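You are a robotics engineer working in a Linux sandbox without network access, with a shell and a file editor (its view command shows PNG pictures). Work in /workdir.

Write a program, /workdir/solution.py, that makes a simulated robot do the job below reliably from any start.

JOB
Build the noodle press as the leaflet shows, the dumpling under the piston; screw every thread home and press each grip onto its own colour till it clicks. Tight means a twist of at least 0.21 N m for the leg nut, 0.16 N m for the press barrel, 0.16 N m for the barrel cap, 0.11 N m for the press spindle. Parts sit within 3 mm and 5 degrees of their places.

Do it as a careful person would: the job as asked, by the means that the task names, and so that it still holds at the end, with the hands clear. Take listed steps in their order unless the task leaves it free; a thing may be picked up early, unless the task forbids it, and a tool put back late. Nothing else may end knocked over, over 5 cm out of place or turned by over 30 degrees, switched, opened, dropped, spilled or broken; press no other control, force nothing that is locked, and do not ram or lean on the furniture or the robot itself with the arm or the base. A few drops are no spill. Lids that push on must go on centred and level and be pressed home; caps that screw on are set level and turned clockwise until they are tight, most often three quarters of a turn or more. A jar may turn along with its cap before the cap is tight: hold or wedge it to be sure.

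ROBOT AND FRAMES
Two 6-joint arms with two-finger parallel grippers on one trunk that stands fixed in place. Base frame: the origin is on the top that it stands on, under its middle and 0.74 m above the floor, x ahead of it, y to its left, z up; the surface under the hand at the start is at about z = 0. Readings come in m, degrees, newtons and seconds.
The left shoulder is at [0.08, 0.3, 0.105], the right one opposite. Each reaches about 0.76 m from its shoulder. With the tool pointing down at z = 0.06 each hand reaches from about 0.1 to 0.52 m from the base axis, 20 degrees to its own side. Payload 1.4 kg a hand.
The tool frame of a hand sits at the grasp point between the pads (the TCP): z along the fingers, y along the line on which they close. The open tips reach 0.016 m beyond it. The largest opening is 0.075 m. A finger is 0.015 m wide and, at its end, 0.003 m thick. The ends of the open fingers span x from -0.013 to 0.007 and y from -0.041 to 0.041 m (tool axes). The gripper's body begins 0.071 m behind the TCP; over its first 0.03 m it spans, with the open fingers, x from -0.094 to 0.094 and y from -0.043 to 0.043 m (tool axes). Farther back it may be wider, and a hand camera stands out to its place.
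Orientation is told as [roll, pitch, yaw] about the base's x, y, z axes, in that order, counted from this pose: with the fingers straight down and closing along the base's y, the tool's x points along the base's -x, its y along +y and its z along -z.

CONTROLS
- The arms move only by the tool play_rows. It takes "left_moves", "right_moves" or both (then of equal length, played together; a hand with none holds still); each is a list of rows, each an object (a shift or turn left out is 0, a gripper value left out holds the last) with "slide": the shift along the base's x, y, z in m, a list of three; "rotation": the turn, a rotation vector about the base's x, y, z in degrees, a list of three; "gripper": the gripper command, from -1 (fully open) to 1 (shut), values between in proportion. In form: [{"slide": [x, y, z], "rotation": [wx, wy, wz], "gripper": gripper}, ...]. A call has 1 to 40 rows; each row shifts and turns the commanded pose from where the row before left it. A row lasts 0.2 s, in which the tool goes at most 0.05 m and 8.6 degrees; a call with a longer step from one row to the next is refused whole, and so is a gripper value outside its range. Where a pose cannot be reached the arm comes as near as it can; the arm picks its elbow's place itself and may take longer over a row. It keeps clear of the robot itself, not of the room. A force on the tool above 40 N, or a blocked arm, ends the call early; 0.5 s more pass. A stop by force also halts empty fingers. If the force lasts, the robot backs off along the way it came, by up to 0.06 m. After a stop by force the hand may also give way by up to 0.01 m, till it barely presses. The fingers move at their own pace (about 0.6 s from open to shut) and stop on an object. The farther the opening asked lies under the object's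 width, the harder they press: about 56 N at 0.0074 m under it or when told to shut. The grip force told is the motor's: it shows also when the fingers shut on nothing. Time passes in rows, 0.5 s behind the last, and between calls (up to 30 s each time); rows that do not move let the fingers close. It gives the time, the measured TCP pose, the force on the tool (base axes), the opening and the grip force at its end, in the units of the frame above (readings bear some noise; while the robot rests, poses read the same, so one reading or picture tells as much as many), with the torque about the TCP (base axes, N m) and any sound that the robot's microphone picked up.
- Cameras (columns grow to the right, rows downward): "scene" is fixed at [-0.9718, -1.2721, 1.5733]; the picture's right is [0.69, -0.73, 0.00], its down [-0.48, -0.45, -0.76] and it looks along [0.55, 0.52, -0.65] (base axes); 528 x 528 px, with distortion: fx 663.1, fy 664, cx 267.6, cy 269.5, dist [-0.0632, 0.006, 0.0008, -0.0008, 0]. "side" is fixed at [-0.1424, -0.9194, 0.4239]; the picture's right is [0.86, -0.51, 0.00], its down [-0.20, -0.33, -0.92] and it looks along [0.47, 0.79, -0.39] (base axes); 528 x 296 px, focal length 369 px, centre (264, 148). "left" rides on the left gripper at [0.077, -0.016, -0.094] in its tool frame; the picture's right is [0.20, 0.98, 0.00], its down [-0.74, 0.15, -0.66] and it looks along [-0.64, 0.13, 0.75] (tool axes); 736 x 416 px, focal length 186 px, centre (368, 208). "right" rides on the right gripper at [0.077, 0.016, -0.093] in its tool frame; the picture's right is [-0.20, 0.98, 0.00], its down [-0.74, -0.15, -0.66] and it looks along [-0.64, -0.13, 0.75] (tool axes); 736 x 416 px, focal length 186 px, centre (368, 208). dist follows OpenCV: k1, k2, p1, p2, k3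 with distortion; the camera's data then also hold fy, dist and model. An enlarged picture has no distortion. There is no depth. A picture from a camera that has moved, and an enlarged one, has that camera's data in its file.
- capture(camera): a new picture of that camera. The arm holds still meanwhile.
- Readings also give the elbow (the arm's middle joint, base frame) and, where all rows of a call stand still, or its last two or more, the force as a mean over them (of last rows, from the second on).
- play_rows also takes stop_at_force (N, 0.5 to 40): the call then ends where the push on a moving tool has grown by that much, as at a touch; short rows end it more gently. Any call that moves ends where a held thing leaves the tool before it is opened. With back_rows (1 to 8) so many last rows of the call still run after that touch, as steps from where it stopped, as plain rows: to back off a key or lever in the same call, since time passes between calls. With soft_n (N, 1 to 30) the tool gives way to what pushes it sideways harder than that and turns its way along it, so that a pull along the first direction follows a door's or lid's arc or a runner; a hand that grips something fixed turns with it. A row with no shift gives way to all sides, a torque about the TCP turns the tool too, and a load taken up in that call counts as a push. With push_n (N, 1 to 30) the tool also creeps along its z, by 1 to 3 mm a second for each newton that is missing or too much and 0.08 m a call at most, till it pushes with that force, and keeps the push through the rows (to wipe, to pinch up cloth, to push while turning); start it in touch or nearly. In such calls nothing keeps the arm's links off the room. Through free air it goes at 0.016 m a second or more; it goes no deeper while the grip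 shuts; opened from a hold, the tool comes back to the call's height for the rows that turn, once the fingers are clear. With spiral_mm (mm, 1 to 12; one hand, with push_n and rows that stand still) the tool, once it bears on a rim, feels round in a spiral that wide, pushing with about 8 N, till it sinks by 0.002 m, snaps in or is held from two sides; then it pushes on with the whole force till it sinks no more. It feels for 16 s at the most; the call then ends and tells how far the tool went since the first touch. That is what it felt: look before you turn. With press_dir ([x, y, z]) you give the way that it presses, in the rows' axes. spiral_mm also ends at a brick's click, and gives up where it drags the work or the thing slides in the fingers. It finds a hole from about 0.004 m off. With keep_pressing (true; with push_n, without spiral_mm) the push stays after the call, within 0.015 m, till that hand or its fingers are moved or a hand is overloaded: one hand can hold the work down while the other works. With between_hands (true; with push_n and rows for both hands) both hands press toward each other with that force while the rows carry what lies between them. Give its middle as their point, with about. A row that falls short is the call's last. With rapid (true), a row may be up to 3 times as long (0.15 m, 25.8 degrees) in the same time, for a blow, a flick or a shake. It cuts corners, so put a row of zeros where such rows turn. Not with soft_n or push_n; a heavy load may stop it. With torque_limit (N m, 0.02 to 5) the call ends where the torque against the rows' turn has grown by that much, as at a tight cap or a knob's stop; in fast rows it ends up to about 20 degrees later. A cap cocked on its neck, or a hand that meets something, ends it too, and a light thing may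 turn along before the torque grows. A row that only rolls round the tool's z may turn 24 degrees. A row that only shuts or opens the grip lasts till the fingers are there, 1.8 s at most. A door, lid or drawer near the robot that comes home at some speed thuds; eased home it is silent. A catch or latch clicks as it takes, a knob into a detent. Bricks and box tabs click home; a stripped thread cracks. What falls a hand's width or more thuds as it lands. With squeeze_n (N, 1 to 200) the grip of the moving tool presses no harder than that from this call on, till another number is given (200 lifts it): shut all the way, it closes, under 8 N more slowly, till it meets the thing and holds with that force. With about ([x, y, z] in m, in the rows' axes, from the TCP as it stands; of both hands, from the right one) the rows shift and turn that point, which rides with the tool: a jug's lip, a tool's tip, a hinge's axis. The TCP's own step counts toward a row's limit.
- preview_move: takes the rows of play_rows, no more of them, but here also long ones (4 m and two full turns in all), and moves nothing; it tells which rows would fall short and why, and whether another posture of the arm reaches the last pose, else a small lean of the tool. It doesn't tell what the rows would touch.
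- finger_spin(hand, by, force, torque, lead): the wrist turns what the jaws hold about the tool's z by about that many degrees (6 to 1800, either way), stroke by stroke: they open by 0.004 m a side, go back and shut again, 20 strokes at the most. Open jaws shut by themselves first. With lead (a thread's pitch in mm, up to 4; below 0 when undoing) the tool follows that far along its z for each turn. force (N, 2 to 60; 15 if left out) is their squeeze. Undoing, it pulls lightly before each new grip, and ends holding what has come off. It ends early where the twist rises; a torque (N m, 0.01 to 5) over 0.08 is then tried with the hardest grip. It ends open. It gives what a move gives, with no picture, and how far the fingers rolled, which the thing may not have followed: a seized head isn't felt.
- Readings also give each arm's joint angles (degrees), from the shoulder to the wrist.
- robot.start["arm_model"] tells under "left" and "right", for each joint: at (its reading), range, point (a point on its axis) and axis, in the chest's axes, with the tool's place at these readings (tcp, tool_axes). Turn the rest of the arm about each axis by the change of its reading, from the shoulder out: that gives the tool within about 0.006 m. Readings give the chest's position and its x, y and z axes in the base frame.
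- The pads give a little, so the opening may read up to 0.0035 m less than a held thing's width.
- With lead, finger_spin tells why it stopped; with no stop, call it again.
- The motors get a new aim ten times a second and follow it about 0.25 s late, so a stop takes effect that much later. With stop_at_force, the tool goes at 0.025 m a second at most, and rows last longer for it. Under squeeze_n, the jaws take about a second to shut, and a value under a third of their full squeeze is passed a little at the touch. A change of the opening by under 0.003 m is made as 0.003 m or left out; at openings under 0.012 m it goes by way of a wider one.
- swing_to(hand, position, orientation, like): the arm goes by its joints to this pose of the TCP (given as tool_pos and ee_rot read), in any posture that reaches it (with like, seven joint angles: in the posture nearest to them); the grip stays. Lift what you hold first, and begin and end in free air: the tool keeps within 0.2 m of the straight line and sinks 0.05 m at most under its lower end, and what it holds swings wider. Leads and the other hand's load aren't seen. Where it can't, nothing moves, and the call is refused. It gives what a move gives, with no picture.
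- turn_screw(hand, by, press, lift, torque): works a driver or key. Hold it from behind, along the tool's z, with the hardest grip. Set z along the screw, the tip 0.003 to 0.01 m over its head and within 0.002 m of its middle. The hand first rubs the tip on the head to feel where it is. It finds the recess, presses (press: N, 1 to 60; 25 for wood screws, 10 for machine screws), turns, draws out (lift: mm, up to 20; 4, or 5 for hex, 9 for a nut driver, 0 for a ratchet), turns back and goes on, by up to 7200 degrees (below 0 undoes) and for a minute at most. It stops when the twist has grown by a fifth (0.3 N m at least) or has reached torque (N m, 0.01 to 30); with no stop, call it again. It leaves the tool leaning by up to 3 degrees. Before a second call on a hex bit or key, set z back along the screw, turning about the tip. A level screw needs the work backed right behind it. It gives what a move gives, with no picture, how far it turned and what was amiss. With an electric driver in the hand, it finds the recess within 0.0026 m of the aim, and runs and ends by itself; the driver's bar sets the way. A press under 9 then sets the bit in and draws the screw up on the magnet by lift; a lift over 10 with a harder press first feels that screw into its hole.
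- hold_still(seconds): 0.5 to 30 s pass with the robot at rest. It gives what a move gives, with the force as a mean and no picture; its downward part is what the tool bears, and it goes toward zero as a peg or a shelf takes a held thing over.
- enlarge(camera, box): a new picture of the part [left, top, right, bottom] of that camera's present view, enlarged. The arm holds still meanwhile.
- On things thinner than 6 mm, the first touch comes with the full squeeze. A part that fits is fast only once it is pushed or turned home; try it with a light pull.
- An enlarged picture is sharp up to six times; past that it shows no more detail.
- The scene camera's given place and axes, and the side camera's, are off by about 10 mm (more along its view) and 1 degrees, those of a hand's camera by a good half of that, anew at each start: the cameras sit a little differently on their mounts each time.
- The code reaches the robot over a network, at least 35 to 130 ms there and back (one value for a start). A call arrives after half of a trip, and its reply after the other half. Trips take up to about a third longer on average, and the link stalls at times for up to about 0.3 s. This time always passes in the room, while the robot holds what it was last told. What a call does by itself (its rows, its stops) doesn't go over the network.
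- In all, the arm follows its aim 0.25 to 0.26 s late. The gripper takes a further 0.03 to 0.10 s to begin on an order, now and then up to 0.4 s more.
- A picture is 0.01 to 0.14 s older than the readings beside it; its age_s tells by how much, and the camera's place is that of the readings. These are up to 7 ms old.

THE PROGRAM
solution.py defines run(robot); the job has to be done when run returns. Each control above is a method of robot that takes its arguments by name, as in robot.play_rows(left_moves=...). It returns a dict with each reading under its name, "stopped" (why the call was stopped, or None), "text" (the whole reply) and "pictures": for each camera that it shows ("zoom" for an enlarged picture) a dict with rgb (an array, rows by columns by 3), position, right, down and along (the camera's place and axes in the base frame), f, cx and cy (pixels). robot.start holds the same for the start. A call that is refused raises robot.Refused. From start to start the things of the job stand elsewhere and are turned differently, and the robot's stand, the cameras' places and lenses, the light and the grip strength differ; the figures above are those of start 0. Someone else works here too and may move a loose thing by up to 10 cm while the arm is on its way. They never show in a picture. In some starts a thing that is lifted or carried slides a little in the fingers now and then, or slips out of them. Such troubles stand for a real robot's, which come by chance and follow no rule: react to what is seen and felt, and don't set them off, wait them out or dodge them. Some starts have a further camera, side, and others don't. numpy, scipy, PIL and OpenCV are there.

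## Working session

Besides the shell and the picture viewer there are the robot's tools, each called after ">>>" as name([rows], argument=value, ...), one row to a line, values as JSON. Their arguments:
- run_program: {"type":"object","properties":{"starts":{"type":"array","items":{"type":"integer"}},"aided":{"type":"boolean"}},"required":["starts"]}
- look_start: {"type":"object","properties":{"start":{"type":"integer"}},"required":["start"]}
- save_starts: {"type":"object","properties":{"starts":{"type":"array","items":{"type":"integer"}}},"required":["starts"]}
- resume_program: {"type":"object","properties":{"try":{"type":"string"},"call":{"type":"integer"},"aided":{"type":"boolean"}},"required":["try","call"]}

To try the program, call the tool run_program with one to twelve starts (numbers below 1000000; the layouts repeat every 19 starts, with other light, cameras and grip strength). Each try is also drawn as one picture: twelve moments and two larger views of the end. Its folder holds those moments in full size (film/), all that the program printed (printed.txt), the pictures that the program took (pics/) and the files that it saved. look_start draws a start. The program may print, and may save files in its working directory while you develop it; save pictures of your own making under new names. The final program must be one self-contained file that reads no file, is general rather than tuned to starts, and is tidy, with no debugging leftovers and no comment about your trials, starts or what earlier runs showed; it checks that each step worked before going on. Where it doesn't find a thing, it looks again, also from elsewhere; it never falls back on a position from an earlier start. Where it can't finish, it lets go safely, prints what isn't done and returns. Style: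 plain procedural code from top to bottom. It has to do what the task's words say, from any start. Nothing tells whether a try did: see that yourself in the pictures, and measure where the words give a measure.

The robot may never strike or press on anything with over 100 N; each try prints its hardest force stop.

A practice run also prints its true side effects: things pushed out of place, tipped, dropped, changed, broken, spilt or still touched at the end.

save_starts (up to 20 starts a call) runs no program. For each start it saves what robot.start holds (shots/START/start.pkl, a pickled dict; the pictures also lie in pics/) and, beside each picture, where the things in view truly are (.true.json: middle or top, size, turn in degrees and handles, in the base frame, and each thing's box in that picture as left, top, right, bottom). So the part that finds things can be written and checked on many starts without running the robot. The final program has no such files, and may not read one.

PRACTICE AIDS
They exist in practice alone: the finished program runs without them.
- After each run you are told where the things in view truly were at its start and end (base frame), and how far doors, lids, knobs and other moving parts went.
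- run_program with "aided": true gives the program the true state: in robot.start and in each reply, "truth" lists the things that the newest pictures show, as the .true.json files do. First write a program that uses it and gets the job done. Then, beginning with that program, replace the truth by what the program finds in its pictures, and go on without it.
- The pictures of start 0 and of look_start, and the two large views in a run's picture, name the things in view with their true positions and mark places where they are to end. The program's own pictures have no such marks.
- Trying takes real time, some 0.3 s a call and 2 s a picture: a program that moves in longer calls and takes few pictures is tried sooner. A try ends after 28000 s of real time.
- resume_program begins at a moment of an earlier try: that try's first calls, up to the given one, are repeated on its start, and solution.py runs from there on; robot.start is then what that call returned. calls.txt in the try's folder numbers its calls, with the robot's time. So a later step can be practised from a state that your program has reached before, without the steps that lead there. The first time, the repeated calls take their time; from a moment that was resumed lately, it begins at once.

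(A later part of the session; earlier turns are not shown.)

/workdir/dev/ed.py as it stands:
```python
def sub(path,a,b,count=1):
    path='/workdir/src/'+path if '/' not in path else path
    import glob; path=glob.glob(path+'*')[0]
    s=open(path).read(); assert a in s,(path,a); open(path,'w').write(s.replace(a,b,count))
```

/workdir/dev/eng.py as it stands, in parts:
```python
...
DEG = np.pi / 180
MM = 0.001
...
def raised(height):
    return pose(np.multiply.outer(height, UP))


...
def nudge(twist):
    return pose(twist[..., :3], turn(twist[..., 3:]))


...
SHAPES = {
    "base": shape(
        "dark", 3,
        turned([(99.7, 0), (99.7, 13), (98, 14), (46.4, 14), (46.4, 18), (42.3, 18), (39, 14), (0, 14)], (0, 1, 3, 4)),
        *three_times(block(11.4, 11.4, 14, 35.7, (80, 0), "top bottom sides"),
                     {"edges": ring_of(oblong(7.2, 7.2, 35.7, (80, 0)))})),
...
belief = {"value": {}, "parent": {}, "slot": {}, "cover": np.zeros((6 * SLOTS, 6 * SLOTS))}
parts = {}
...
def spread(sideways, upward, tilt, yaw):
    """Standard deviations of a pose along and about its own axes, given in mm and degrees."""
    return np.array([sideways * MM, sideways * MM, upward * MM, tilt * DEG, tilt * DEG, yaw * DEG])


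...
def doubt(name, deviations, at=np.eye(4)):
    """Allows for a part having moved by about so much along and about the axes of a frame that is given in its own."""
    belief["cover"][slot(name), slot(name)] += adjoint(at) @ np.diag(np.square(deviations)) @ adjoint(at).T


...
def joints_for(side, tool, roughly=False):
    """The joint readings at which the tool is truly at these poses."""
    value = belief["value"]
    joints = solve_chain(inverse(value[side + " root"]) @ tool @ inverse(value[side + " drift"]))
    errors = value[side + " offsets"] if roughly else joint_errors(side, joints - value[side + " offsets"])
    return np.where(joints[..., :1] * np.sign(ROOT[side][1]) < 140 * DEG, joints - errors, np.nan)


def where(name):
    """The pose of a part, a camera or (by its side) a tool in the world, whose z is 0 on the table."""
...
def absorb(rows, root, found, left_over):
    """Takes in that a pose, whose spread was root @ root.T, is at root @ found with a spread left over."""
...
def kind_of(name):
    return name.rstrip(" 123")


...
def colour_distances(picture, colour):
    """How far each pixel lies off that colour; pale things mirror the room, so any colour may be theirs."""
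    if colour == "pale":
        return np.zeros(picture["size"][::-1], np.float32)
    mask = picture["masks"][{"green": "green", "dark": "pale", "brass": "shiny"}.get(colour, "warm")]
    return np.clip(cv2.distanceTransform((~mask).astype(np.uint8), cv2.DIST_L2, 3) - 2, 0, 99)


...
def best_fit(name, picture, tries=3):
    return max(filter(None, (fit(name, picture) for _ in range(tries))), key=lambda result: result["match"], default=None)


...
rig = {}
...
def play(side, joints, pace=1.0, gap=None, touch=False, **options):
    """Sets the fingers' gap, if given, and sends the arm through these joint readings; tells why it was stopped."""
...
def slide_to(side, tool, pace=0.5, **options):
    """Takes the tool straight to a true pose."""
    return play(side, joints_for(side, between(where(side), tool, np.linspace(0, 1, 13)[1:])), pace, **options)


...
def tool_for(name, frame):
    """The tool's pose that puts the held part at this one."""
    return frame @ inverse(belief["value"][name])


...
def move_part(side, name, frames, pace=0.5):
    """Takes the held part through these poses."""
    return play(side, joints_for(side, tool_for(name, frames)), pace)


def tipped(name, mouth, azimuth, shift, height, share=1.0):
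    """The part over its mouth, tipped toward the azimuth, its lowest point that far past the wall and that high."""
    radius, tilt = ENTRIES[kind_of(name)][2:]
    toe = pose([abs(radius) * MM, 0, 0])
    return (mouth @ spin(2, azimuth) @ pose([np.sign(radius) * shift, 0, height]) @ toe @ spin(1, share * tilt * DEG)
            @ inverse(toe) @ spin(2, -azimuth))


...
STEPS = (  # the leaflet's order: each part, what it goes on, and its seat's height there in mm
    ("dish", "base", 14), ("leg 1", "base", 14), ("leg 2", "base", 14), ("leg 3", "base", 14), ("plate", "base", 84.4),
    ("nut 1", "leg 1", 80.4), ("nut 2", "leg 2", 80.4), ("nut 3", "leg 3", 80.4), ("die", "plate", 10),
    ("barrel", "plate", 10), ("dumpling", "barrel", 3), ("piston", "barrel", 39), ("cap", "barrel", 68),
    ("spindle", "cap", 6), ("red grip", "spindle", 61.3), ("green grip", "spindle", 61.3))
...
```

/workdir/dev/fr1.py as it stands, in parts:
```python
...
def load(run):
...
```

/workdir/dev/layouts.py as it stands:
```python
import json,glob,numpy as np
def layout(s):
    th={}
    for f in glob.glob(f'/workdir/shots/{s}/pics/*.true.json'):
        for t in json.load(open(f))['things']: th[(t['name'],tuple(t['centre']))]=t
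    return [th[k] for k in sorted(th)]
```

```bash
cd /workdir && cat dev/harness.py dev/traced.py dev/full.py dev/stress.py dev/plantest.py dev/tr.sh dev/build.py
```

```text
import sys, time, pickle, traceback, os
from dbg import *
import eng
H={'n':0,'log':[],'truth':{},'t0':time.time(),'verbose':False,'last':None}
_order=eng.order
def order(control,**kw):
    t=time.time()
    H['n']+=1
    try: r=_order(control,**kw)
    except Trouble as e: print('   [%d] TROUBLE in order: %s'%(H['n'],e)); raise
    H['wait']=H.get('wait',0)+time.time()-t
    if r.get('truth'): H['truth']=r['truth']
    d={k:v for k,v in r.items() if k not in('pictures',)}
    d['pictures']={c:{a:b for a,b in p.items() if a!='rgb'} for c,p in r.get('pictures',{}).items()}
    H['log'].append((H['n'],control,kw,d))
    if 'left_tool_pos' in r: H['last']=r
    extra=[l for l in r.get('text','').split('\n') if l and not l.startswith(('left_','right_','chest','t:','left joints','right joints','truth','stops so far','hardest press'))] if control not in('capture','enlarge','preview_move') else []
    if extra: print('   [%d] %s'%(H['n'],' | '.join(extra)[:200]))
    return r
eng.order=order
def state(): return dict(belief=belief,parts=list(parts),arms=arms,rig={k:v for k,v in rig.items() if k!='robot'},n=H['n'])
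def checkpoint(label):
    pickle.dump(state(),open('ck_%d.pkl'%H['n'],'wb'))
    print('== [%d] %s  sim %.0f real %.0f (waiting %.0f)'%(H['n'],label,H['last']['t'] if H['last'] else 0,time.time()-H['t0'],H.get('wait',0)))
def restore(run,n,robot=None):
    import glob
    s=pickle.load(open(glob.glob(f'/workdir/runs/{run}*/ck_{n}.pkl')[0],'rb'))
    belief.update(s['belief']); parts.clear(); parts.update({k:SHAPES[kind_of(k)] for k in s['parts']})
    for k in SIDES: arms[k].clear(); arms[k].update(s['arms'][k])
    rig.update(s['rig']); rig['robot']=robot; H['n']=s['n']
    rig.setdefault('last seen',{}); rig.setdefault('taken from',{}); rig.setdefault('base astray',False); rig.setdefault('unrest',0); rig.setdefault('done',[]); rig.setdefault('mat',np.zeros((0,3)))
    if robot is not None and 'told' not in arms['left']: note_reading(robot.start); [start_afresh(s) for s in SIDES]
    if robot is not None: note_reading(robot.start); H['last']=robot.start; H['truth']=robot.start.get('truth',[])
    if 'mount 1' not in parts:
        add_part("pole", pose(-ROOT["left"]), FIXED, "left root")
        for number, side in enumerate(SIDES, 1): add_part(f"mount {number}", raised(-ROOT[side][2]), FIXED, side + " root")
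def dump(): pickle.dump(H['log'],open('log.pkl','wb'))
def gauge(tr):
    """world <- truth transform from matched parts"""
    A=[];B=[]
    for n in('base','dish','plate','barrel','cap','spindle','die','piston'):
        if n in parts and n in tr: A.append(tr[n][:2,3]); B.append(where(n)[:2,3])
    A=np.array(A);B=np.array(B)
    k=length(A-B-(A-B)[0])<.04; A=A[k];B=B[k]
    a=A-A.mean(0);b=B-B.mean(0); ang=np.arctan2((a[:,0]*b[:,1]-a[:,1]*b[:,0]).sum(),(a*b).sum()+1e-9)
    return pose([*B.mean(0),0])@spin(2,ang)@pose([*-A.mean(0),0])
def compare(truth):
    tr=truth_poses(truth); G=gauge(tr); print('  gauge',mmdeg(twist_of(G))[[0,1,5]],end=' '); errs=[]
    for n,T in tr.items():
        c=[m for m in parts if kind_of(m)==kind_of(n)]; T=G@T
        if not c: continue
        ax=SHAPES[kind_of(n)]['middle']*[0,0,1]; mid=apply(T,ax); m=min(c,key=lambda m:length(apply(where(m),ax)-mid)); d=(apply(where(m),ax)-mid)/MM
        if length(d)>4: print('OFF',n,d.round(0),end='; ')
        else: errs.append(length(d))
    print('median %.1f'%np.median(errs),'missing:',[n for n in LOOSE_PARTS+('leaflet','spindle') if n not in parts])
def guard(work):
    def run(robot):
        try: work(robot)
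        except Exception: traceback.print_exc(file=sys.stdout)
        finally: checkpoint('end'); dump()
    return run
def save(pic,name,**kw): cv2.imwrite(name+'.png',overlay(pic,**kw)[:,:,::-1])
PICS=[]
_track_all=eng.track_all
def track_all(picture,first=()):
    r=_track_all(picture,first)
    if H.get('show'):
        open('matches.txt','a').write('[%d] '%H['n']+' '.join('%s %.2f'%(k,v) for k,v in r.items() if v is not None)+'\n')
        st=state(); st['belief']=belief|{'cover':belief['cover'].astype(np.float32)}
        pickle.dump((st,{'rgb':cv2.imencode('.jpg',picture['rgb'],[cv2.IMWRITE_JPEG_QUALITY,97])[1],'f':picture['f'],'cx':picture['centre'][0]+.5,'cy':picture['centre'][1]+.5},picture['side']),open('s%04d.pkl'%H['n'],'wb'))
    return r
eng.track_all=track_all
def tell(label,side,name=None,frame=None):
    r=H['last']
    print('[%d] t%.0f %s'%(H['n'],r['t'],label),'F',np.round(r.get(side+'_mean force',r[side+'_wrist_force']),1),'T',np.round(r[side+'_ft_torque'],2),'gap %.1f/%.0fN'%(r[side+'_finger_gap']/MM,r[side+'_finger_force']),'' if name is None else mmdeg(miss_of(name,frame)).round(1))
def truth_of(word):
    return [(t['centre'],t['yaw'],t['tilt'],t['foot_top_z']) for t in H['truth'] if word in t['name']]

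def snapshot(path):
    s,shot,side=pickle.load(open(path,'rb'))
    if shot['rgb'].ndim<3: shot['rgb']=cv2.imdecode(shot['rgb'],1); s['belief']['cover']=s['belief']['cover'].astype(float)+1e-11*np.eye(len(s['belief']['cover']))
    belief.update(s['belief']); parts.clear(); parts.update({k:SHAPES[kind_of(k)] for k in s['parts']})
    for k in SIDES: arms[k].clear(); arms[k].update(s['arms'][k])
    rig.update(s['rig']); return prepare(side,shot)
from harness import *
import builtins
def near_truth(name):
    if name not in parts: return []
    return [(t[0][:2],t[1],t[2],t[3][0]) for t in truth_of(kind_of(name).split()[0] if 'grip' in name else kind_of(name)) if length(t[0]-middle_of(name))<.035][:1]
def wrap(fn,before=None,after=None):
    f=getattr(eng,fn)
    def g(*a,**k):
        x=before(*a,**k) if before else None
        r=f(*a,**k)
        if after: after(r,x,*a,**k)
        return r
    setattr(eng,fn,g)
def now(): return '[%d t%.0f]'%(H['n'],H['last']['t'])
def F(side): r=H['last']; return 'F%s T%.2f g%.1f'%(np.round(r[side+'_wrist_force']).astype(int),r[side+'_ft_torque'][2],r[side+'_finger_gap']/MM)
def rel(name,holder,seat): return mmdeg(miss_of(name,where(holder)@seat)).round(1)[:5] if name in parts else None
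wrap('take',lambda name,plan: print(now(),'take',name,plan['side'],'cost %.2f placing %.2f tilt %.0f'%(plan['cost'],plan['placing'],lean(plan['grasp']@DOWNWARD)/DEG),where(name)[:3,3].round(3)))
wrap('set_down',lambda side,name,frames: print(now(),'set down',name))
wrap('look_at_fit',lambda side,name,holder,seat: rel(name,holder,seat),lambda r,x,side,name,holder,seat: print('  ',now(),'fit',x,rel(name,holder,seat),F(side),near_truth(name)))
wrap('enter',None,lambda r,x,side,name,holder,seat: print('  ',now(),'entered' if r else 'NOT ENTERED',rel(name,holder,seat),F(side)))
wrap('wind',None,lambda r,x,side,name,angle,pace,*a,**o: print('  ',now(),'wind %.0f/%.0f tilt %.0f z%.1f'%(r[0]/DEG,angle/DEG,lean(where(side)@DOWNWARD)/DEG,where(name)[2,3]/MM),F(side),near_truth(name)))
wrap('height_in_thread',None,lambda r,x,side,name,holder,seat: print('  ',now(),'height %.1f'%(r/MM)))
wrap('find',lambda name,*a: print(now(),'find',name),lambda r,x,name,*a: print(now(),'found',name,where(name)[:3,3].round(3),'lean %.0f'%(lean(where(name))/DEG),near_truth(name)))
def _done(r,x,name,holder,height):
    print(now(),'DONE' if r else 'FAILED',name,near_truth(name)); checkpoint(name)
wrap('install',None,_done)
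def do(*names):
    for step in STEPS:
        if step[0] in names: assert eng.install(*step)
wrap('lower',None,lambda r,x,side,name,frame: print('  ',now(),'lowered',mmdeg(miss_of(name,frame)).round(1)[:5],F(side),near_truth(name)))
def _stock(r,x):
    compare(H['truth']) if H['truth'] else None; checkpoint('stock')
wrap('take_stock',None,_stock)
_fl=eng.fit_loosely
def _loose(name,picture,dev,*a):
    r=_fl(name,picture,dev,*a)
    if r and abs(dev[0]-.0025)<1e-6: print('  ',now(),'way round',name,'%.2f'%r['match'])
    return r
eng.fit_loosely=_loose
_tk=eng.track
def _track(name,picture):
    v=belief['value'][name]; r=_tk(name,picture)
    if belief['parent'][name] in SIDES:
        d=twist_of(inverse(v)@belief['value'][name])
        if length(d[3:5])>5*DEG or length(d[:3])>4*MM: print('  ',now(),'SLID',name,'%.2f'%r,mmdeg(d).round(1))
    return r
eng.track=_track
def whole(robot):
    H['last']=robot.start; H['truth']=robot.start.get('truth',[]); H['show']=1
    eng.run(robot)

wrap('look_from_elsewhere',None,lambda r,x,side,name: print('  ',now(),'looked from elsewhere',name,'%.2f'%r,near_truth(name)))

_lr=eng.likely_rests
def _likely(name,picture,spots):
    g=_lr(name,picture,spots)
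    st=state(); st['belief']=belief|{'cover':belief['cover'].astype(np.float32)}; st['comb']=(name,spots,H['truth'])
    pickle.dump((st,{'rgb':cv2.imencode('.jpg',picture['rgb'],[cv2.IMWRITE_JPEG_QUALITY,97])[1],'f':picture['f'],'cx':picture['centre'][0]+.5,'cy':picture['centre'][1]+.5},picture['side']),open('c%04d.pkl'%H['n'],'wb'))
    if g[0][0]>.45: print('  ',now(),'comb',['%.2f'%a for a,b in g],g[0][1][:3,3].round(3))
    return g
eng.likely_rests=_likely
def all_truth(name): return [(t[0][:2],t[2],t[3][0]) for t in truth_of(kind_of(name).split()[0] if 'grip' in name else kind_of(name))]
wrap('comb',lambda name,*a: print('  ',now(),'combing; truth',all_truth(name)))
def stress(names,seed=0,sigma=.05):
    rng=np.random.default_rng(seed); left=set(names); _hover=eng.hover
    def hover(side,name,goals,rise,sweep=0.):
        if name in left and rise!=.02:
            left.discard(name); way=reachable_goals(side,name,goals,rise,sweep)[0]
            for _ in range(20):
                if travel(side,joints_for(side,pose([*rng.normal(size=2)*sigma,rise+rng.uniform(.0,.03)])@tool_for(name,goals[way]))): break
            print(now(),'DROP',name,'at',where(name)[:3,3].round(3),'base',where('base')[:2,3].round(3))
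            lose(name); set_gap(side,arms[side]['gap']+.01); raise Trouble('dropped')
        return _hover(side,name,goals,rise,sweep)
    eng.hover=hover

def yaws(): return [t['yaw'] for w in ('press spindle','barrel cap','press barrel','press base') for t in H['truth'] if t['name']==w]
wrap('tighten',lambda side,name,*a: print('  ',now(),'tighten',name,yaws()),lambda r,x,side,name,*a: print('  ',now(),'tightened',r,'twist %.2f'%twist_on(side,name),F(side),yaws()))
wrap('plan_pinch',None,lambda r,x,name: print('  ',now(),'pinch',name,r[0],yaws(),near_truth(name)))
wrap('wind',None,lambda r,x,side,name,angle,*a,**o: print('  ',now(),'nip %.1f twist %.2f'%(r[0]/DEG,twist_on(side,name)),F(side),yaws()) if name=='spindle' and abs(angle)<4*DEG else 0)

def _print(*a,**k):
    e=sys.exc_info()[1]
    if e is not None and not isinstance(e,Trouble): traceback.print_exc(file=sys.stdout)
    builtins.print(*a,**k)
eng.print=_print

def stress2(names,seed=0,low=.15):
    rng=np.random.default_rng(seed); left=set(names); _hover=eng.hover
    def hover(side,name,goals,rise,sweep=0.):
        if name in left and rise!=.02:
            left.discard(name); way=reachable_goals(side,name,goals,rise,sweep)[0]
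            corners=next(ways_to(side,joints_for(side,raised(rise)@tool_for(name,goals[way]))))
            path=np.vstack([joint_line(a,b)[1:] for a,b in zip(corners,corners[1:])]); u=rng.uniform(low,1.05)
            path=path[:max(3,int(u*len(path)))]; rows=rows_through(tell_motors(side,path),.75)
            gap=arms[side]['gap']; rows[-1].update(grip_row(gap+.012)); rows+=[{'slide':[0,0,0]}]*2
            frame=where(name); attach(name,None)
            for k in range(0,len(rows),40): eng.order('play_rows',**{side+'_moves':rows[k:k+40]})
            believe(name,where(side)@inverse(true_chain(side,corners[0])[6])@frame,FIXED); start_afresh(side)
            print(now(),'DROP',name,'u %.2f at'%u,where(name)[:3,3].round(3),'base',where('base')[:2,3].round(3))
            lose(name); set_gap(side,0); raise Trouble('dropped')
        return _hover(side,name,goals,rise,sweep)
    eng.hover=hover
def skip_screwing(*kinds):
    f=eng.screw_home
    eng.screw_home=lambda side,name,holder,seat: eng.withdraw(side) if kind_of(name) in kinds else f(side,name,holder,seat)
wrap('plan_rescue',None,lambda r,x,name: print(now(),'RESCUE',name,r['side'],'%.1f'%r['cost']) or r.update(placing=0))
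def go_on():
    f=eng.install
    eng.install=lambda name,holder,h: f(name,holder,h) or kind_of(name) in ('nut','die','dumpling','piston','dish')
def traced_run(robot):
    import contextlib
    with open('trace.txt','w',buffering=1) as f, contextlib.redirect_stdout(f):
        guard(whole)(robot)
    L=open('trace.txt').read().split('\n')
    keep=[l[:130] for l in L if l and not l.startswith((' ','==','[')) and 'dropped' not in l or 'FAILED' in l]
    print('\n'.join(keep[-25:]))
def _hf(side):
    z=[where(side)[2,3]]; f=eng.slide_to
    def s(*a,**k):
        r=f(*a,**k); z.append(where(side)[2,3]); return r
    eng.slide_to=s
    try: r=_holds(side)
    finally: eng.slide_to=f
    print('  ',now(),'pull',r,(np.diff(z)/MM).round(1),F(side),truth_of('press base')); return r
_holds=eng.holds_fast if hasattr(eng,'holds_fast') else None; eng.holds_fast=_hf
import sys; sys.path.insert(0,'/workdir/dev')
from traced import *
import contextlib
def run(robot):
    eng.ATTEMPTS=5
    with open('trace.txt','w',buffering=1) as f, contextlib.redirect_stdout(f):
        guard(whole)(robot)
    L=open('trace.txt').read().split('\n')
    keep=[l[:130] for l in L if l and not l.startswith((' ','==','[')) or 'FAILED' in l or 'SLID' in l]
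    print('\n'.join(keep[-25:]))
import sys; sys.path.insert(0,'/workdir/dev')
from traced import *
def run(robot):
    eng.ATTEMPTS=8
    stress2([s[0] for s in STEPS[9:]],seed=int(time.time())); go_on()
    traced_run(robot)
import sys; sys.path.insert(0,'/workdir/dev')
from harness import *
from layouts import layout
import copy
rng=np.random.default_rng(int(os.environ.get('SEED',0)))
def setup(L):
    belief.update({"value": {}, "parent": {}, "slot": {}, "cover": np.zeros((6 * SLOTS, 6 * SLOTS))}); parts.clear()
    rig.update({"floor": 0.0, "unrest": 0.0, "done": [], "mat": np.zeros((0, 3)), "misses": {}, "last seen": {}, "taken from": {}})
    for side in SIDES:
        doubt_arm(side); arms[side].update(gap=.03,slack=np.zeros(6),joints=np.zeros(6)); note_joints(side,posture(side,-60,.22,.24,22,0))
    add_part("pole", pose(-ROOT["left"]), FIXED, "left root")
    for number, side in enumerate(SIDES, 1): add_part(f"mount {number}", raised(-ROOT[side][2]), FIXED, side + " root")
    for n,T in truth_poses(layout(L)).items(): add_part(n,T,FIXED)
    add_part('leaflet',pose([.56,where('base')[1,3],0]),FIXED)
    sp=where('spindle')[:3,3]; far=max((where('leg %d'%k)[:3,3] for k in (1,2,3)),key=lambda p:length(p-sp)); u=(far-sp)*[1,1,0]/length((far-sp)[:2])
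    add_part('rack',pose((sp+u*.081)*[1,1,0])@spin(2,np.arctan2(u[1],u[0])-np.pi/2),FIXED)
    for n in ('spindle','leg 1','leg 2','leg 3'): attach(n,'rack')
def body_room(side,tools,gap):
    fr=true_chain(side,joints_for(side,tools)); hb=moved_balls(fr[:,6],hand_balls(gap)); r=9
    for link,balls in((0,ARM_BALLS[0]),(1,ARM_BALLS[1][:3])):
        b=moved_balls(fr[:,link],balls); r=min(r,(length(hb[:,:,None,:3]-b[:,None,:,:3])-hb[:,:,None,3]-b[:,None,:,3]).min())
    return r
eng.permitted=lambda side,tools,gap: body_room(side,tools,gap)>.005
LOG=[]
def take(name,plan):
    plan.setdefault("placing",-1)
    LOG.append('%s c%.1f/%.1f t%.0f'%(plan['side'][0],plan['cost'],plan['placing'],lean(where(name)@plan['grasp']@DOWNWARD)/DEG))
    s=plan['side']; arms[s]['joints']=joints_for(s,where(name)@plan['grasp']); arms[s]['gap']=plan['width']; attach(name,s)
def hover(side,name,goals,rise,sweep=0.):
    w=reachable_goals(side,name,goals,rise,sweep)
    if not len(w): raise Trouble('hover')
    arms[side]['joints']=posture(side,-60,.22,.24,22,0); return w[0]
def set_down(side,name,frames):
    f=frames[hover(side,name,frames,.02)]; believe(name,come_to_rest(name,f),FIXED); LOG.append('down %.0f'%(lean(f)/DEG))
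eng.take,eng.hover,eng.set_down=take,hover,set_down; eng.look_at_fit=lambda *a:None
def drop(name,tip,a,b):
    for _ in range(200):
        p=(a+(b-a)*rng.uniform(0,1.1)+rng.normal(size=3)*.04)*[1,1,0]
        f=pose(p)@spin(2,rng.uniform(0,7))@on_table(name,spin(0,tip*DEG))
        pts=apply(f,np.vstack([parts[name]['corners'],np.vstack(parts[name]['edges'])[:,:3]]))
        if all(distance_to(m,apply(inverse(where(o)),pts)).min()>.001 for o,m in parts.items() if o!=name) and length(p[:2]-where('base')[:2,3])>.1: return f
def build(L,falls):
    setup(L); res=[]
    for name,holder,h in STEPS:
        if name not in parts: print('missing',name); add_part(name,pose([.3,0.6,0]),FIXED)
        seats=seats_of(name,h); home=where(name); seat=seats[0]
        for tip in ([None] if not falls else [t for t in TIPS[kind_of(name)] if not(t==180 and name in('dish','plate'))]):
            f=home if tip is None else drop(name,tip,home[:3,3],where('base')[:3,3])
            if f is None: continue
            believe(name,f,FIXED) if tip is not None or belief['parent'][name]!='rack' else 0; LOG.clear(); t=time.time()
            for s in SIDES: arms[s]['joints']=posture(s,-60,.22,.24,22,0)
            try: side,seat=bring(name,holder,seats); ok=True
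            except Trouble as e: ok=False; LOG.append(str(e))
            gap=min(distance_to(m,apply(inverse(where(o))@f,parts[name]['corners'])).min() for o,m in parts.items() if o!=name)
            if not ok or len(LOG)>1 or 'v' in sys.argv: print(L,name,tip,'OK' if ok else 'FAIL',f[:2,3].round(2),'gap %.0f'%(gap/MM),'%.0fs'%(time.time()-t),LOG,flush=True)
        believe(name,seat,FIXED,holder); rig['done'].append(name)
if __name__=='__main__':
    for L in sys.argv[2].split(','): build(int(L),sys.argv[1]=='falls')
#!/bin/bash
# compact trace: tr.sh RUN [width]
grep -v "wind\|height\|^==\|entered\|stopped in row.*torque\| fit \|lowered" /workdir/runs/$1*/trace.txt | cut -c1-${2:-150}
echo fits: $(awk '/ take /{if(n)printf "%s:%d ",nm,n; n=0; nm=$4$5} / fit /{n++} END{printf "%s:%d\n",nm,n}' /workdir/runs/$1*/trace.txt)
grep "^==" /workdir/runs/$1*/trace.txt | tail -1
import glob, sys
src=''.join(open(f).read() for f in sorted(glob.glob('/workdir/src/p*.py')))
open('/workdir/dev/eng.py','w').write(src)
if 'final' in sys.argv: open('/workdir/solution.py','w').write(src)
print(src.count('\n'),'lines')
```

```bash
cd /workdir && cat dev/du.py dev/ed.py; ls runs/076*/ | head -20; ls runs | tail -12
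```

```text
from harness import *
import glob
for run in sys.argv[1:]:
    d=sorted(glob.glob('/workdir/runs/%s*'%run))[-1]; row=[]
    for l in open(d+'/matches.txt'):
        n=int(l[1:l.index(']')]); m=re.search(r'dumpling ([\d.]+)',l)
        if not m or not (l.split()[1]=='dumpling' or l.split()[1]=='barrel' and l.split()[3]=='dumpling'): continue
        p=snapshot(d+'/s%04d.pkl'%n)
        r=best_fit('dumpling',p)
        if not r: continue
        fr=where('dumpling')@nudge(r['change']); eye=where(p['side']+' camera')[:3,3]
        pts=apply(fr,parts['dumpling']['middle']+.8*(parts['dumpling']['corners']-parts['dumpling']['middle']))
        pts=pts[~hidden_by_robot(p['side'],eye,pts)&~hidden_by_parts(eye,pts,['dumpling'])]
        px=pixels_of(p,apply(inverse(where(p['side']+' camera')),pts)); px=px[inside(p,px)]
        h=(hues(p['rgb'])-arms[p['side']]['table'])[spots_of(p,px)]
        print(run,n,belief['parent']['dumpling'],m.group(1),'-> %.2f'%r['match'],len(px),'pale %.2f'%p['masks']['pale'][spots_of(p,px)].mean(),'yellow',np.percentile(h[:,1],[20,50,80]).round(2) if len(px) else '')
def sub(path,a,b,count=1):
    path='/workdir/src/'+path if '/' not in path else path
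    import glob; path=glob.glob(path+'*')[0]
    s=open(path).read(); assert a in s,(path,a); open(path,'w').write(s.replace(a,b,count))
c1831.pkl
c1832.pkl
c1833.pkl
c1834.pkl
c1835.pkl
c1836.pkl
c1837.pkl
c1838.pkl
c1839.pkl
c1840.pkl
c1841.pkl
c1842.pkl
c1843.pkl
c1844.pkl
c1845.pkl
c1846.pkl
c1847.pkl
c1848.pkl
c1849.pkl
c1850.pkl
066_start3
067_start4
068_start5
069_start5
070_start0
071_start0
072_start1
073_start1
074_start6
075_start7
076_start9
077_start0
```

```bash
cd /workdir/dev && sed -i "s/'taken from'/'last rest'/; " harness.py && sed -i 's/"taken from"/"last rest"/' plantest.py && grep -n "taken from" *.py | head; timeout 500 python du.py 076 066 069 065 2>&1 | tail -70
```

```text
076 1259 None 0.71 -> 0.74 66 pale 0.42 yellow [-0.11 -0.06 -0.03]
076 1375 None 0.71 -> 0.70 82 pale 0.39 yellow [-0.1  -0.08 -0.06]
076 1376 None 0.73 -> 0.87 82 pale 0.57 yellow [-0.11 -0.09 -0.06]
076 1427 None 0.61 -> 0.60 82 pale 0.24 yellow [-0.08 -0.07 -0.06]
076 1428 None 0.66 -> 0.77 82 pale 0.33 yellow [-0.09 -0.07 -0.05]
076 1432 None 0.73 -> 0.86 82 pale 0.27 yellow [-0.08 -0.07 -0.05]
076 1436 right 0.71 -> 0.89 82 pale 0.11 yellow [-0.07 -0.06 -0.05]
076 1438 right 0.91 -> 0.96 82 pale 0.27 yellow [-0.08 -0.07 -0.05]
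076 1444 barrel 0.39 -> 0.45 82 pale 0.05 yellow [0.01 0.05 0.12]
076 1449 None 0.87 -> 0.91 82 pale 0.99 yellow [-0.12 -0.12 -0.1 ]
076 1453 None 0.61 -> 0.69 82 pale 0.18 yellow [-0.08 -0.07 -0.05]
076 1457 None 0.73 -> 0.84 82 pale 0.21 yellow [-0.08 -0.07 -0.06]
076 1460 right 0.66 -> 0.80 82 pale 0.22 yellow [-0.08 -0.07 -0.05]
076 1462 right 0.09 -> 0.15 82 pale 0.51 yellow [-0.14 -0.08 -0.01]
076 1463 right 0.29 -> 0.43 76 pale 0.68 yellow [-0.15 -0.12 -0.02]
076 1464 right 0.40 -> 0.43 75 pale 0.73 yellow [-0.15 -0.12 -0.03]
076 1466 None 0.07 -> 0.08 82 pale 0.20 yellow [-0.06  0.    0.01]
076 1473 None 0.95 -> 0.99 82 pale 0.99 yellow [-0.12 -0.11 -0.11]
076 1493 None 0.89 -> 0.99 82 pale 1.00 yellow [-0.12 -0.11 -0.1 ]
076 1496 None 0.71 -> 0.98 82 pale 0.93 yellow [-0.11 -0.11 -0.09]
076 1527 None 0.66 -> 0.80 82 pale 0.80 yellow [-0.12 -0.1  -0.08]
076 1531 None 0.60 -> 0.93 82 pale 0.78 yellow [-0.12 -0.11 -0.08]
076 1534 right 0.73 -> 0.96 82 pale 0.76 yellow [-0.11 -0.1  -0.08]
076 1536 right 0.60 -> 0.77 82 pale 0.91 yellow [-0.11 -0.1  -0.08]
076 1541 right 0.55 -> 0.96 81 pale 0.79 yellow [-0.13 -0.12 -0.08]
076 1547 None 0.65 -> 0.85 82 pale 0.95 yellow [-0.12 -0.11 -0.09]
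076 1602 None 0.87 -> 0.99 82 pale 1.00 yellow [-0.14 -0.12 -0.11]
076 1606 None 0.86 -> 0.97 82 pale 1.00 yellow [-0.14 -0.13 -0.12]
076 1610 right 0.93 -> 1.00 79 pale 1.00 yellow [-0.14 -0.13 -0.12]
076 1613 right 0.89 -> 0.99 82 pale 1.00 yellow [-0.14 -0.13 -0.12]
076 1617 right 0.78 -> 0.95 82 pale 0.16 yellow [-0.01  0.    0.02]
076 1622 None 0.87 -> 0.93 82 pale 0.26 yellow [-0.08 -0.03 -0.  ]
076 1631 None 0.38 -> 0.62 82 pale 0.72 yellow [-0.11 -0.1  -0.07]
076 1634 None 0.30 -> 0.49 82 pale 0.83 yellow [-0.14 -0.12 -0.09]
076 1648 None 0.25 -> 0.32 82 pale 1.00 yellow [-0.1  -0.09 -0.06]
076 1653 None 0.22 -> 0.47 82 pale 0.82 yellow [-0.14 -0.11 -0.08]
076 1660 None 0.51 -> 0.72 82 pale 0.99 yellow [-0.14 -0.12 -0.11]
076 1663 None 0.27 -> 0.37 82 pale 0.72 yellow [-0.14 -0.13 -0.01]
076 1688 None 0.45 -> 0.66 82 pale 0.83 yellow [-0.14 -0.13 -0.09]
066 608 None 0.93 -> 0.93 82 pale 0.61 yellow [-0.12 -0.1  -0.07]
066 612 None 0.92 -> 0.98 82 pale 0.51 yellow [-0.11 -0.08 -0.06]
066 618 right 0.98 -> 0.99 82 pale 0.49 yellow [-0.11 -0.08 -0.06]
066 620 right 0.90 -> 0.91 82 pale 0.61 yellow [-0.11 -0.09 -0.07]
066 623 right 0.99 -> 0.99 82 pale 0.90 yellow [-0.12 -0.1  -0.09]
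066 641 barrel 1.00 -> 1.00 82 pale 1.00 yellow [-0.15 -0.13 -0.11]
069 720 None 0.88 -> 0.87 82 pale 0.82 yellow [-0.12 -0.11 -0.08]
069 721 None 0.80 -> 0.87 82 pale 0.78 yellow [-0.13 -0.11 -0.08]
069 724 None 0.76 -> 0.87 82 pale 0.68 yellow [-0.12 -0.11 -0.07]
069 728 right 0.92 -> 0.97 82 pale 0.68 yellow [-0.12 -0.1  -0.07]
069 730 right 0.87 -> 0.98 82 pale 0.79 yellow [-0.12 -0.11 -0.08]
069 733 right 0.95 -> 0.96 82 pale 0.99 yellow [-0.13 -0.12 -0.1 ]
069 751 barrel 0.92 -> 1.00 82 pale 0.95 yellow [-0.14 -0.12 -0.09]
065 598 None 0.90 -> 0.88 23 pale 0.78 yellow [-0.12 -0.08 -0.08]
065 599 None 0.86 -> 0.86 14 pale 0.14 yellow [-0.08 -0.07 -0.07]
065 603 None 0.80 -> 0.78 14 pale 0.36 yellow [-0.1  -0.07 -0.06]
065 700 None 0.95 -> 0.95 82 pale 0.88 yellow [-0.14 -0.12 -0.08]
065 701 None 0.91 -> 0.96 82 pale 0.82 yellow [-0.14 -0.13 -0.08]
065 704 None 0.91 -> 0.98 82 pale 0.76 yellow [-0.14 -0.12 -0.08]
065 710 left 0.96 -> 1.00 82 pale 0.73 yellow [-0.14 -0.11 -0.07]
065 712 left 0.97 -> 0.98 82 pale 0.79 yellow [-0.13 -0.11 -0.08]
065 716 left 0.97 -> 0.97 82 pale 0.76 yellow [-0.12 -0.1  -0.07]
065 731 barrel 1.00 -> 1.00 7 pale 0.86 yellow [-0.15 -0.14 -0.13]
```

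```bash
cd /workdir && cp -r src dev/src_bak_2200 && PYTHONPATH=dev python - <<'E'
from ed import sub
# colour veto for the dumpling
sub('p4','''"shiny": red | brown | brass | (bright < -1.2)}''','''"shiny": red | brown | brass | (bright < -1.2),
            "white": yellow < 0.035}''')
sub('p4','''def colour_distances(picture, colour):
    """How far each pixel lies off that colour; pale things mirror the room, so any colour may be theirs."""
    if colour == "pale":
        return np.zeros(picture["size"][::-1], np.float32)
    mask = picture["masks"][{"green": "green", "dark": "pale", "brass": "shiny"}.get(colour, "warm")]
''','''def colour_distances(picture, name):
    """How far each pixel lies off the part's colour; pale steel mirrors the room, so any colour may be its own."""
    colour = SHAPES[kind_of(name)]["colour"]
    if colour == "pale" and name != "dumpling":
        return np.zeros(picture["size"][::-1], np.float32)
    mask = picture["masks"][{"green": "green", "dark": "pale", "brass": "shiny", "pale": "white"}.get(colour, "warm")]
''')
sub('p4','colour_distances(picture, parts[name]["colour"])','colour_distances(picture, name)')
sub('p6','colour_distances(picture, model["colour"])','colour_distances(picture, name)')
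# track
sub('p4','''def track(name, picture):
    """Corrects''','''def sunken(name, change):
    """Whether that change would put a part deeper into what it goes on than it can be."""
    seats = [height for part, holder, height in STEPS if part == name and holder == belief["parent"][name]]
    return any((belief["value"][name] @ nudge(change))[2, 3] < (height - 4) * MM for height in seats)


def track(name, picture):
    """Corrects''')
sub('p4','''    if result["match"] > (0.4 if result["extent"] > 200 else 0.6) and result["surprise"] < 5.5:
        absorb(*result["update"])
    if name == "base":
        rig["base astray"] = result["match"] < 0.2 and result["extent"] > 300
    return result["match"]
''','''    if name == "base":
        rig["base astray"] = result["match"] < 0.2 and result["extent"] > 300
    if result["surprise"] > 5.5 and result["match"] > 0.7 and result["extent"] > 300 and not sunken(name, result["change"]):
        doubt(name, np.abs(result["change"]) / 2)
        result = best_fit(name, picture) or result
    if result["surprise"] > 5.5 or sunken(name, result["change"]):
        return min(result["match"], 0.29)
    if result["match"] > (0.4 if result["extent"] > 200 else 0.6):
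        absorb(*result["update"])
    return result["match"]
''')
# touch flags
sub('p8','''def move_part(side, name, frames, pace=0.5):
    """Takes the held part through these poses."""
    return play(side, joints_for(side, tool_for(name, frames)), pace)''','''def move_part(side, name, frames, pace=0.5, touch=False):
    """Takes the held part through these poses."""
    return play(side, joints_for(side, tool_for(name, frames)), pace, touch=touch)''')
sub('p8','''    for height in (7 * MM, 2.5 * MM, -dip):
        move_part(side, name, tipped(name, mouth, azimuth, -aside, height))
    move_part(side, name, tipped(name, mouth, azimuth, 5 * MM, -dip), 0.08)''','''    for height in (7 * MM, 2.5 * MM, -dip):
        move_part(side, name, tipped(name, mouth, azimuth, -aside, height))
    move_part(side, name, tipped(name, mouth, azimuth, 5 * MM, -dip), 0.08, touch=True)''')
sub('p8','''mouth @ raised(-5 * MM)]), 0.3)''','''mouth @ raised(-5 * MM)]), 0.3, touch=True)''')
sub('p8','''spread(2, 2, 1.5, 1)), 0.25)''','''spread(2, 2, 1.5, 1)), 0.25, touch=True)''')
sub('p8','''else -4.5) * MM), 0.05)''','''else -4.5) * MM), 0.05, touch=True)''')
sub('p8','''np.array([5, 10, 15, 20]) * DEG), 0.5)''','''np.array([5, 10, 15, 20]) * DEG), 0.5, touch=True)''')
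sub('p8','''raised(2.5 * MM) @ where(side), 0.1)''','''raised(2.5 * MM) @ where(side), 0.1, touch=True)''')
sub('p8','''raised(-1 * MM) @ where(side), 0.1)''','''raised(-1 * MM) @ where(side), 0.1, touch=True)''')
sub('p7','''slide_to(side, raised(-step) @ where(side), 0.1)''','''slide_to(side, raised(-step) @ where(side), 0.1, touch=True)''')
sub('p9','''stopped = play(side, joints_for(side, tools), pace, **options)''','''stopped = play(side, joints_for(side, tools), pace, touch=True, **options)''')
E
python dev/build.py; grep -n "touch" src/*.py | cut -c1-170
```

```text
2640 lines
src/p5_motion.py:74:def tell_motors(side, joints, touch=False):
src/p5_motion.py:86:    arm.update({"told": commands[-1], "aim": joints[-1], "way": 0.0 if touch else length(steps).sum()})
src/p5_motion.py:105:def play(side, joints, pace=1.0, gap=None, touch=False, **options):
src/p5_motion.py:109:    rows = rows_through(tell_motors(side, np.atleast_2d(joints), touch), pace) + [{"slide": [0, 0, 0]}]
src/p5_motion.py:226:    """Ways to the goal that touch nothing known, as their corners in joint readings, the shortest first."""
src/p6_finding.py:85:    """The pose in which a part that is turned so touches the table, with its middle over the origin."""
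src/p7_handling.py:118:    """What each path (the poses along the first axis) costs for lack of room; infinite where the arm would touch."""
src/p7_handling.py:388:        slide_to(side, raised(-step) @ where(side), 0.1, touch=True)
src/p8_fitting.py:23:def move_part(side, name, frames, pace=0.5, touch=False):
src/p8_fitting.py:25:    return play(side, joints_for(side, tool_for(name, frames)), pace, touch=touch)
src/p8_fitting.py:42:    move_part(side, name, tipped(name, mouth, azimuth, 5 * MM, -dip), 0.08, touch=True)
src/p8_fitting.py:44:    move_part(side, name, np.array([*upright, mouth @ raised(-5 * MM)]), 0.3, touch=True)
src/p8_fitting.py:68:        move_part(side, name, where(name) @ nudge(sway * spread(2, 2, 1.5, 1)), 0.25, touch=True)
src/p8_fitting.py:91:    move_part(side, name, mouth @ raised((-8 if "grip" in name else -4.5) * MM), 0.05, touch=True)
src/p8_fitting.py:93:        move_part(side, name, mouth @ raised(-4 * MM) @ spin(2, -np.array([5, 10, 15, 20]) * DEG), 0.5, touch=True)
src/p8_fitting.py:100:        slide_to(side, raised(2.5 * MM) @ where(side), 0.1, touch=True)
src/p8_fitting.py:104:    slide_to(side, raised(-1 * MM) @ where(side), 0.1, touch=True)
src/p9_screwing.py:63:    stopped = play(side, joints_for(side, tools), pace, touch=True, **options)
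```

```bash
cd /workdir && for r in 066 067 068 069 070 072 074 075 076; do grep -m3 -A4 "take dish" runs/${r}*/trace.txt | grep -m1 " fit " | cut -c1-140; done; python - <<'E'
import pickle,glob,numpy as np
for r in ('066','069','076','074'):
    L=pickle.load(open(glob.glob(f'/workdir/runs/{r}*/log.pkl')[0],'rb'))
    out=[]
    for n,c,kw,d in L[:260]:
        for s in('left','right'):
            if s+'_moves' in kw and d.get(s+'_finger_force',0)>20 and d[s+'_finger_gap']<.008: out.append((n,round(d[s+'_finger_gap']*1000,1)))
    print(r,out[:12])
E
```

```text
   [112 t124] fit [ 0.2  1.5 15.6  0.4 -0.4] [-0.1  2.1 14.4 -0.6 -1.4] F[-2 -1 -2] T0.05 g3.2 [([0.349, -0.235], 2.0, 0, 0.029)]
   [107 t143] fit [ 1.8  2.9 15.6  0.4 -0.2] [ 0.8  3.4 14.3  0.   0.7] F[-2  2 -1] T0.04 g3.6 [([0.344, -0.135], -25.0, 1, 0.029)]
   [119 t164] fit [ 0.5 -3.  18.6 -0.8 -0.2] [ 1.3 -2.  18.7 -0.6 -0.3] F[-2  2 -1] T-0.03 g2.8 [([0.318, -0.16], 120.0, 0, 0.035)]
   [126 t162] fit [ 1.1 -0.2 19.9 -0.4 -0.4] [ 2.5  1.5 20.6 -0.3 -0.4] F[-3  5 -1] T0.00 g3.0 [([0.32, -0.157], 137.0, 0, 0.037)]
   [193 t243] fit [ 1.3 -0.4 18.   0.2 -0.4] [ 0.4  0.5 17.4  0.1 -0.4] F[ 3  2 -1] T-0.05 g4.3 [([0.321, 0.271], -37.0, 3, 0.03)]
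066 [(106, 3.2), (108, 3.2), (110, 3.2), (111, 3.2), (113, 3.2), (114, 3.2), (115, 3.2), (116, 3.2)]
069 [(119, 3.1), (121, 3.0), (123, 3.0), (124, 3.0), (125, 3.0), (127, 3.0), (128, 3.0), (129, 3.0), (130, 3.0), (131, 3.0), (132, 3.0)]
076 [(137, 4.7), (164, 0.0), (204, 0.0)]
074 [(116, 3.0), (118, 3.0), (121, 0.0), (138, 0.0), (172, 3.7), (174, 3.7), (176, 3.7), (177, 3.7), (179, 3.7), (180, 3.7), (181, 3.7), (182, 3.7)]grep: runs/070*/trace.txt: No such file or directory
grep: runs/072*/trace.txt: No such file or directory
```

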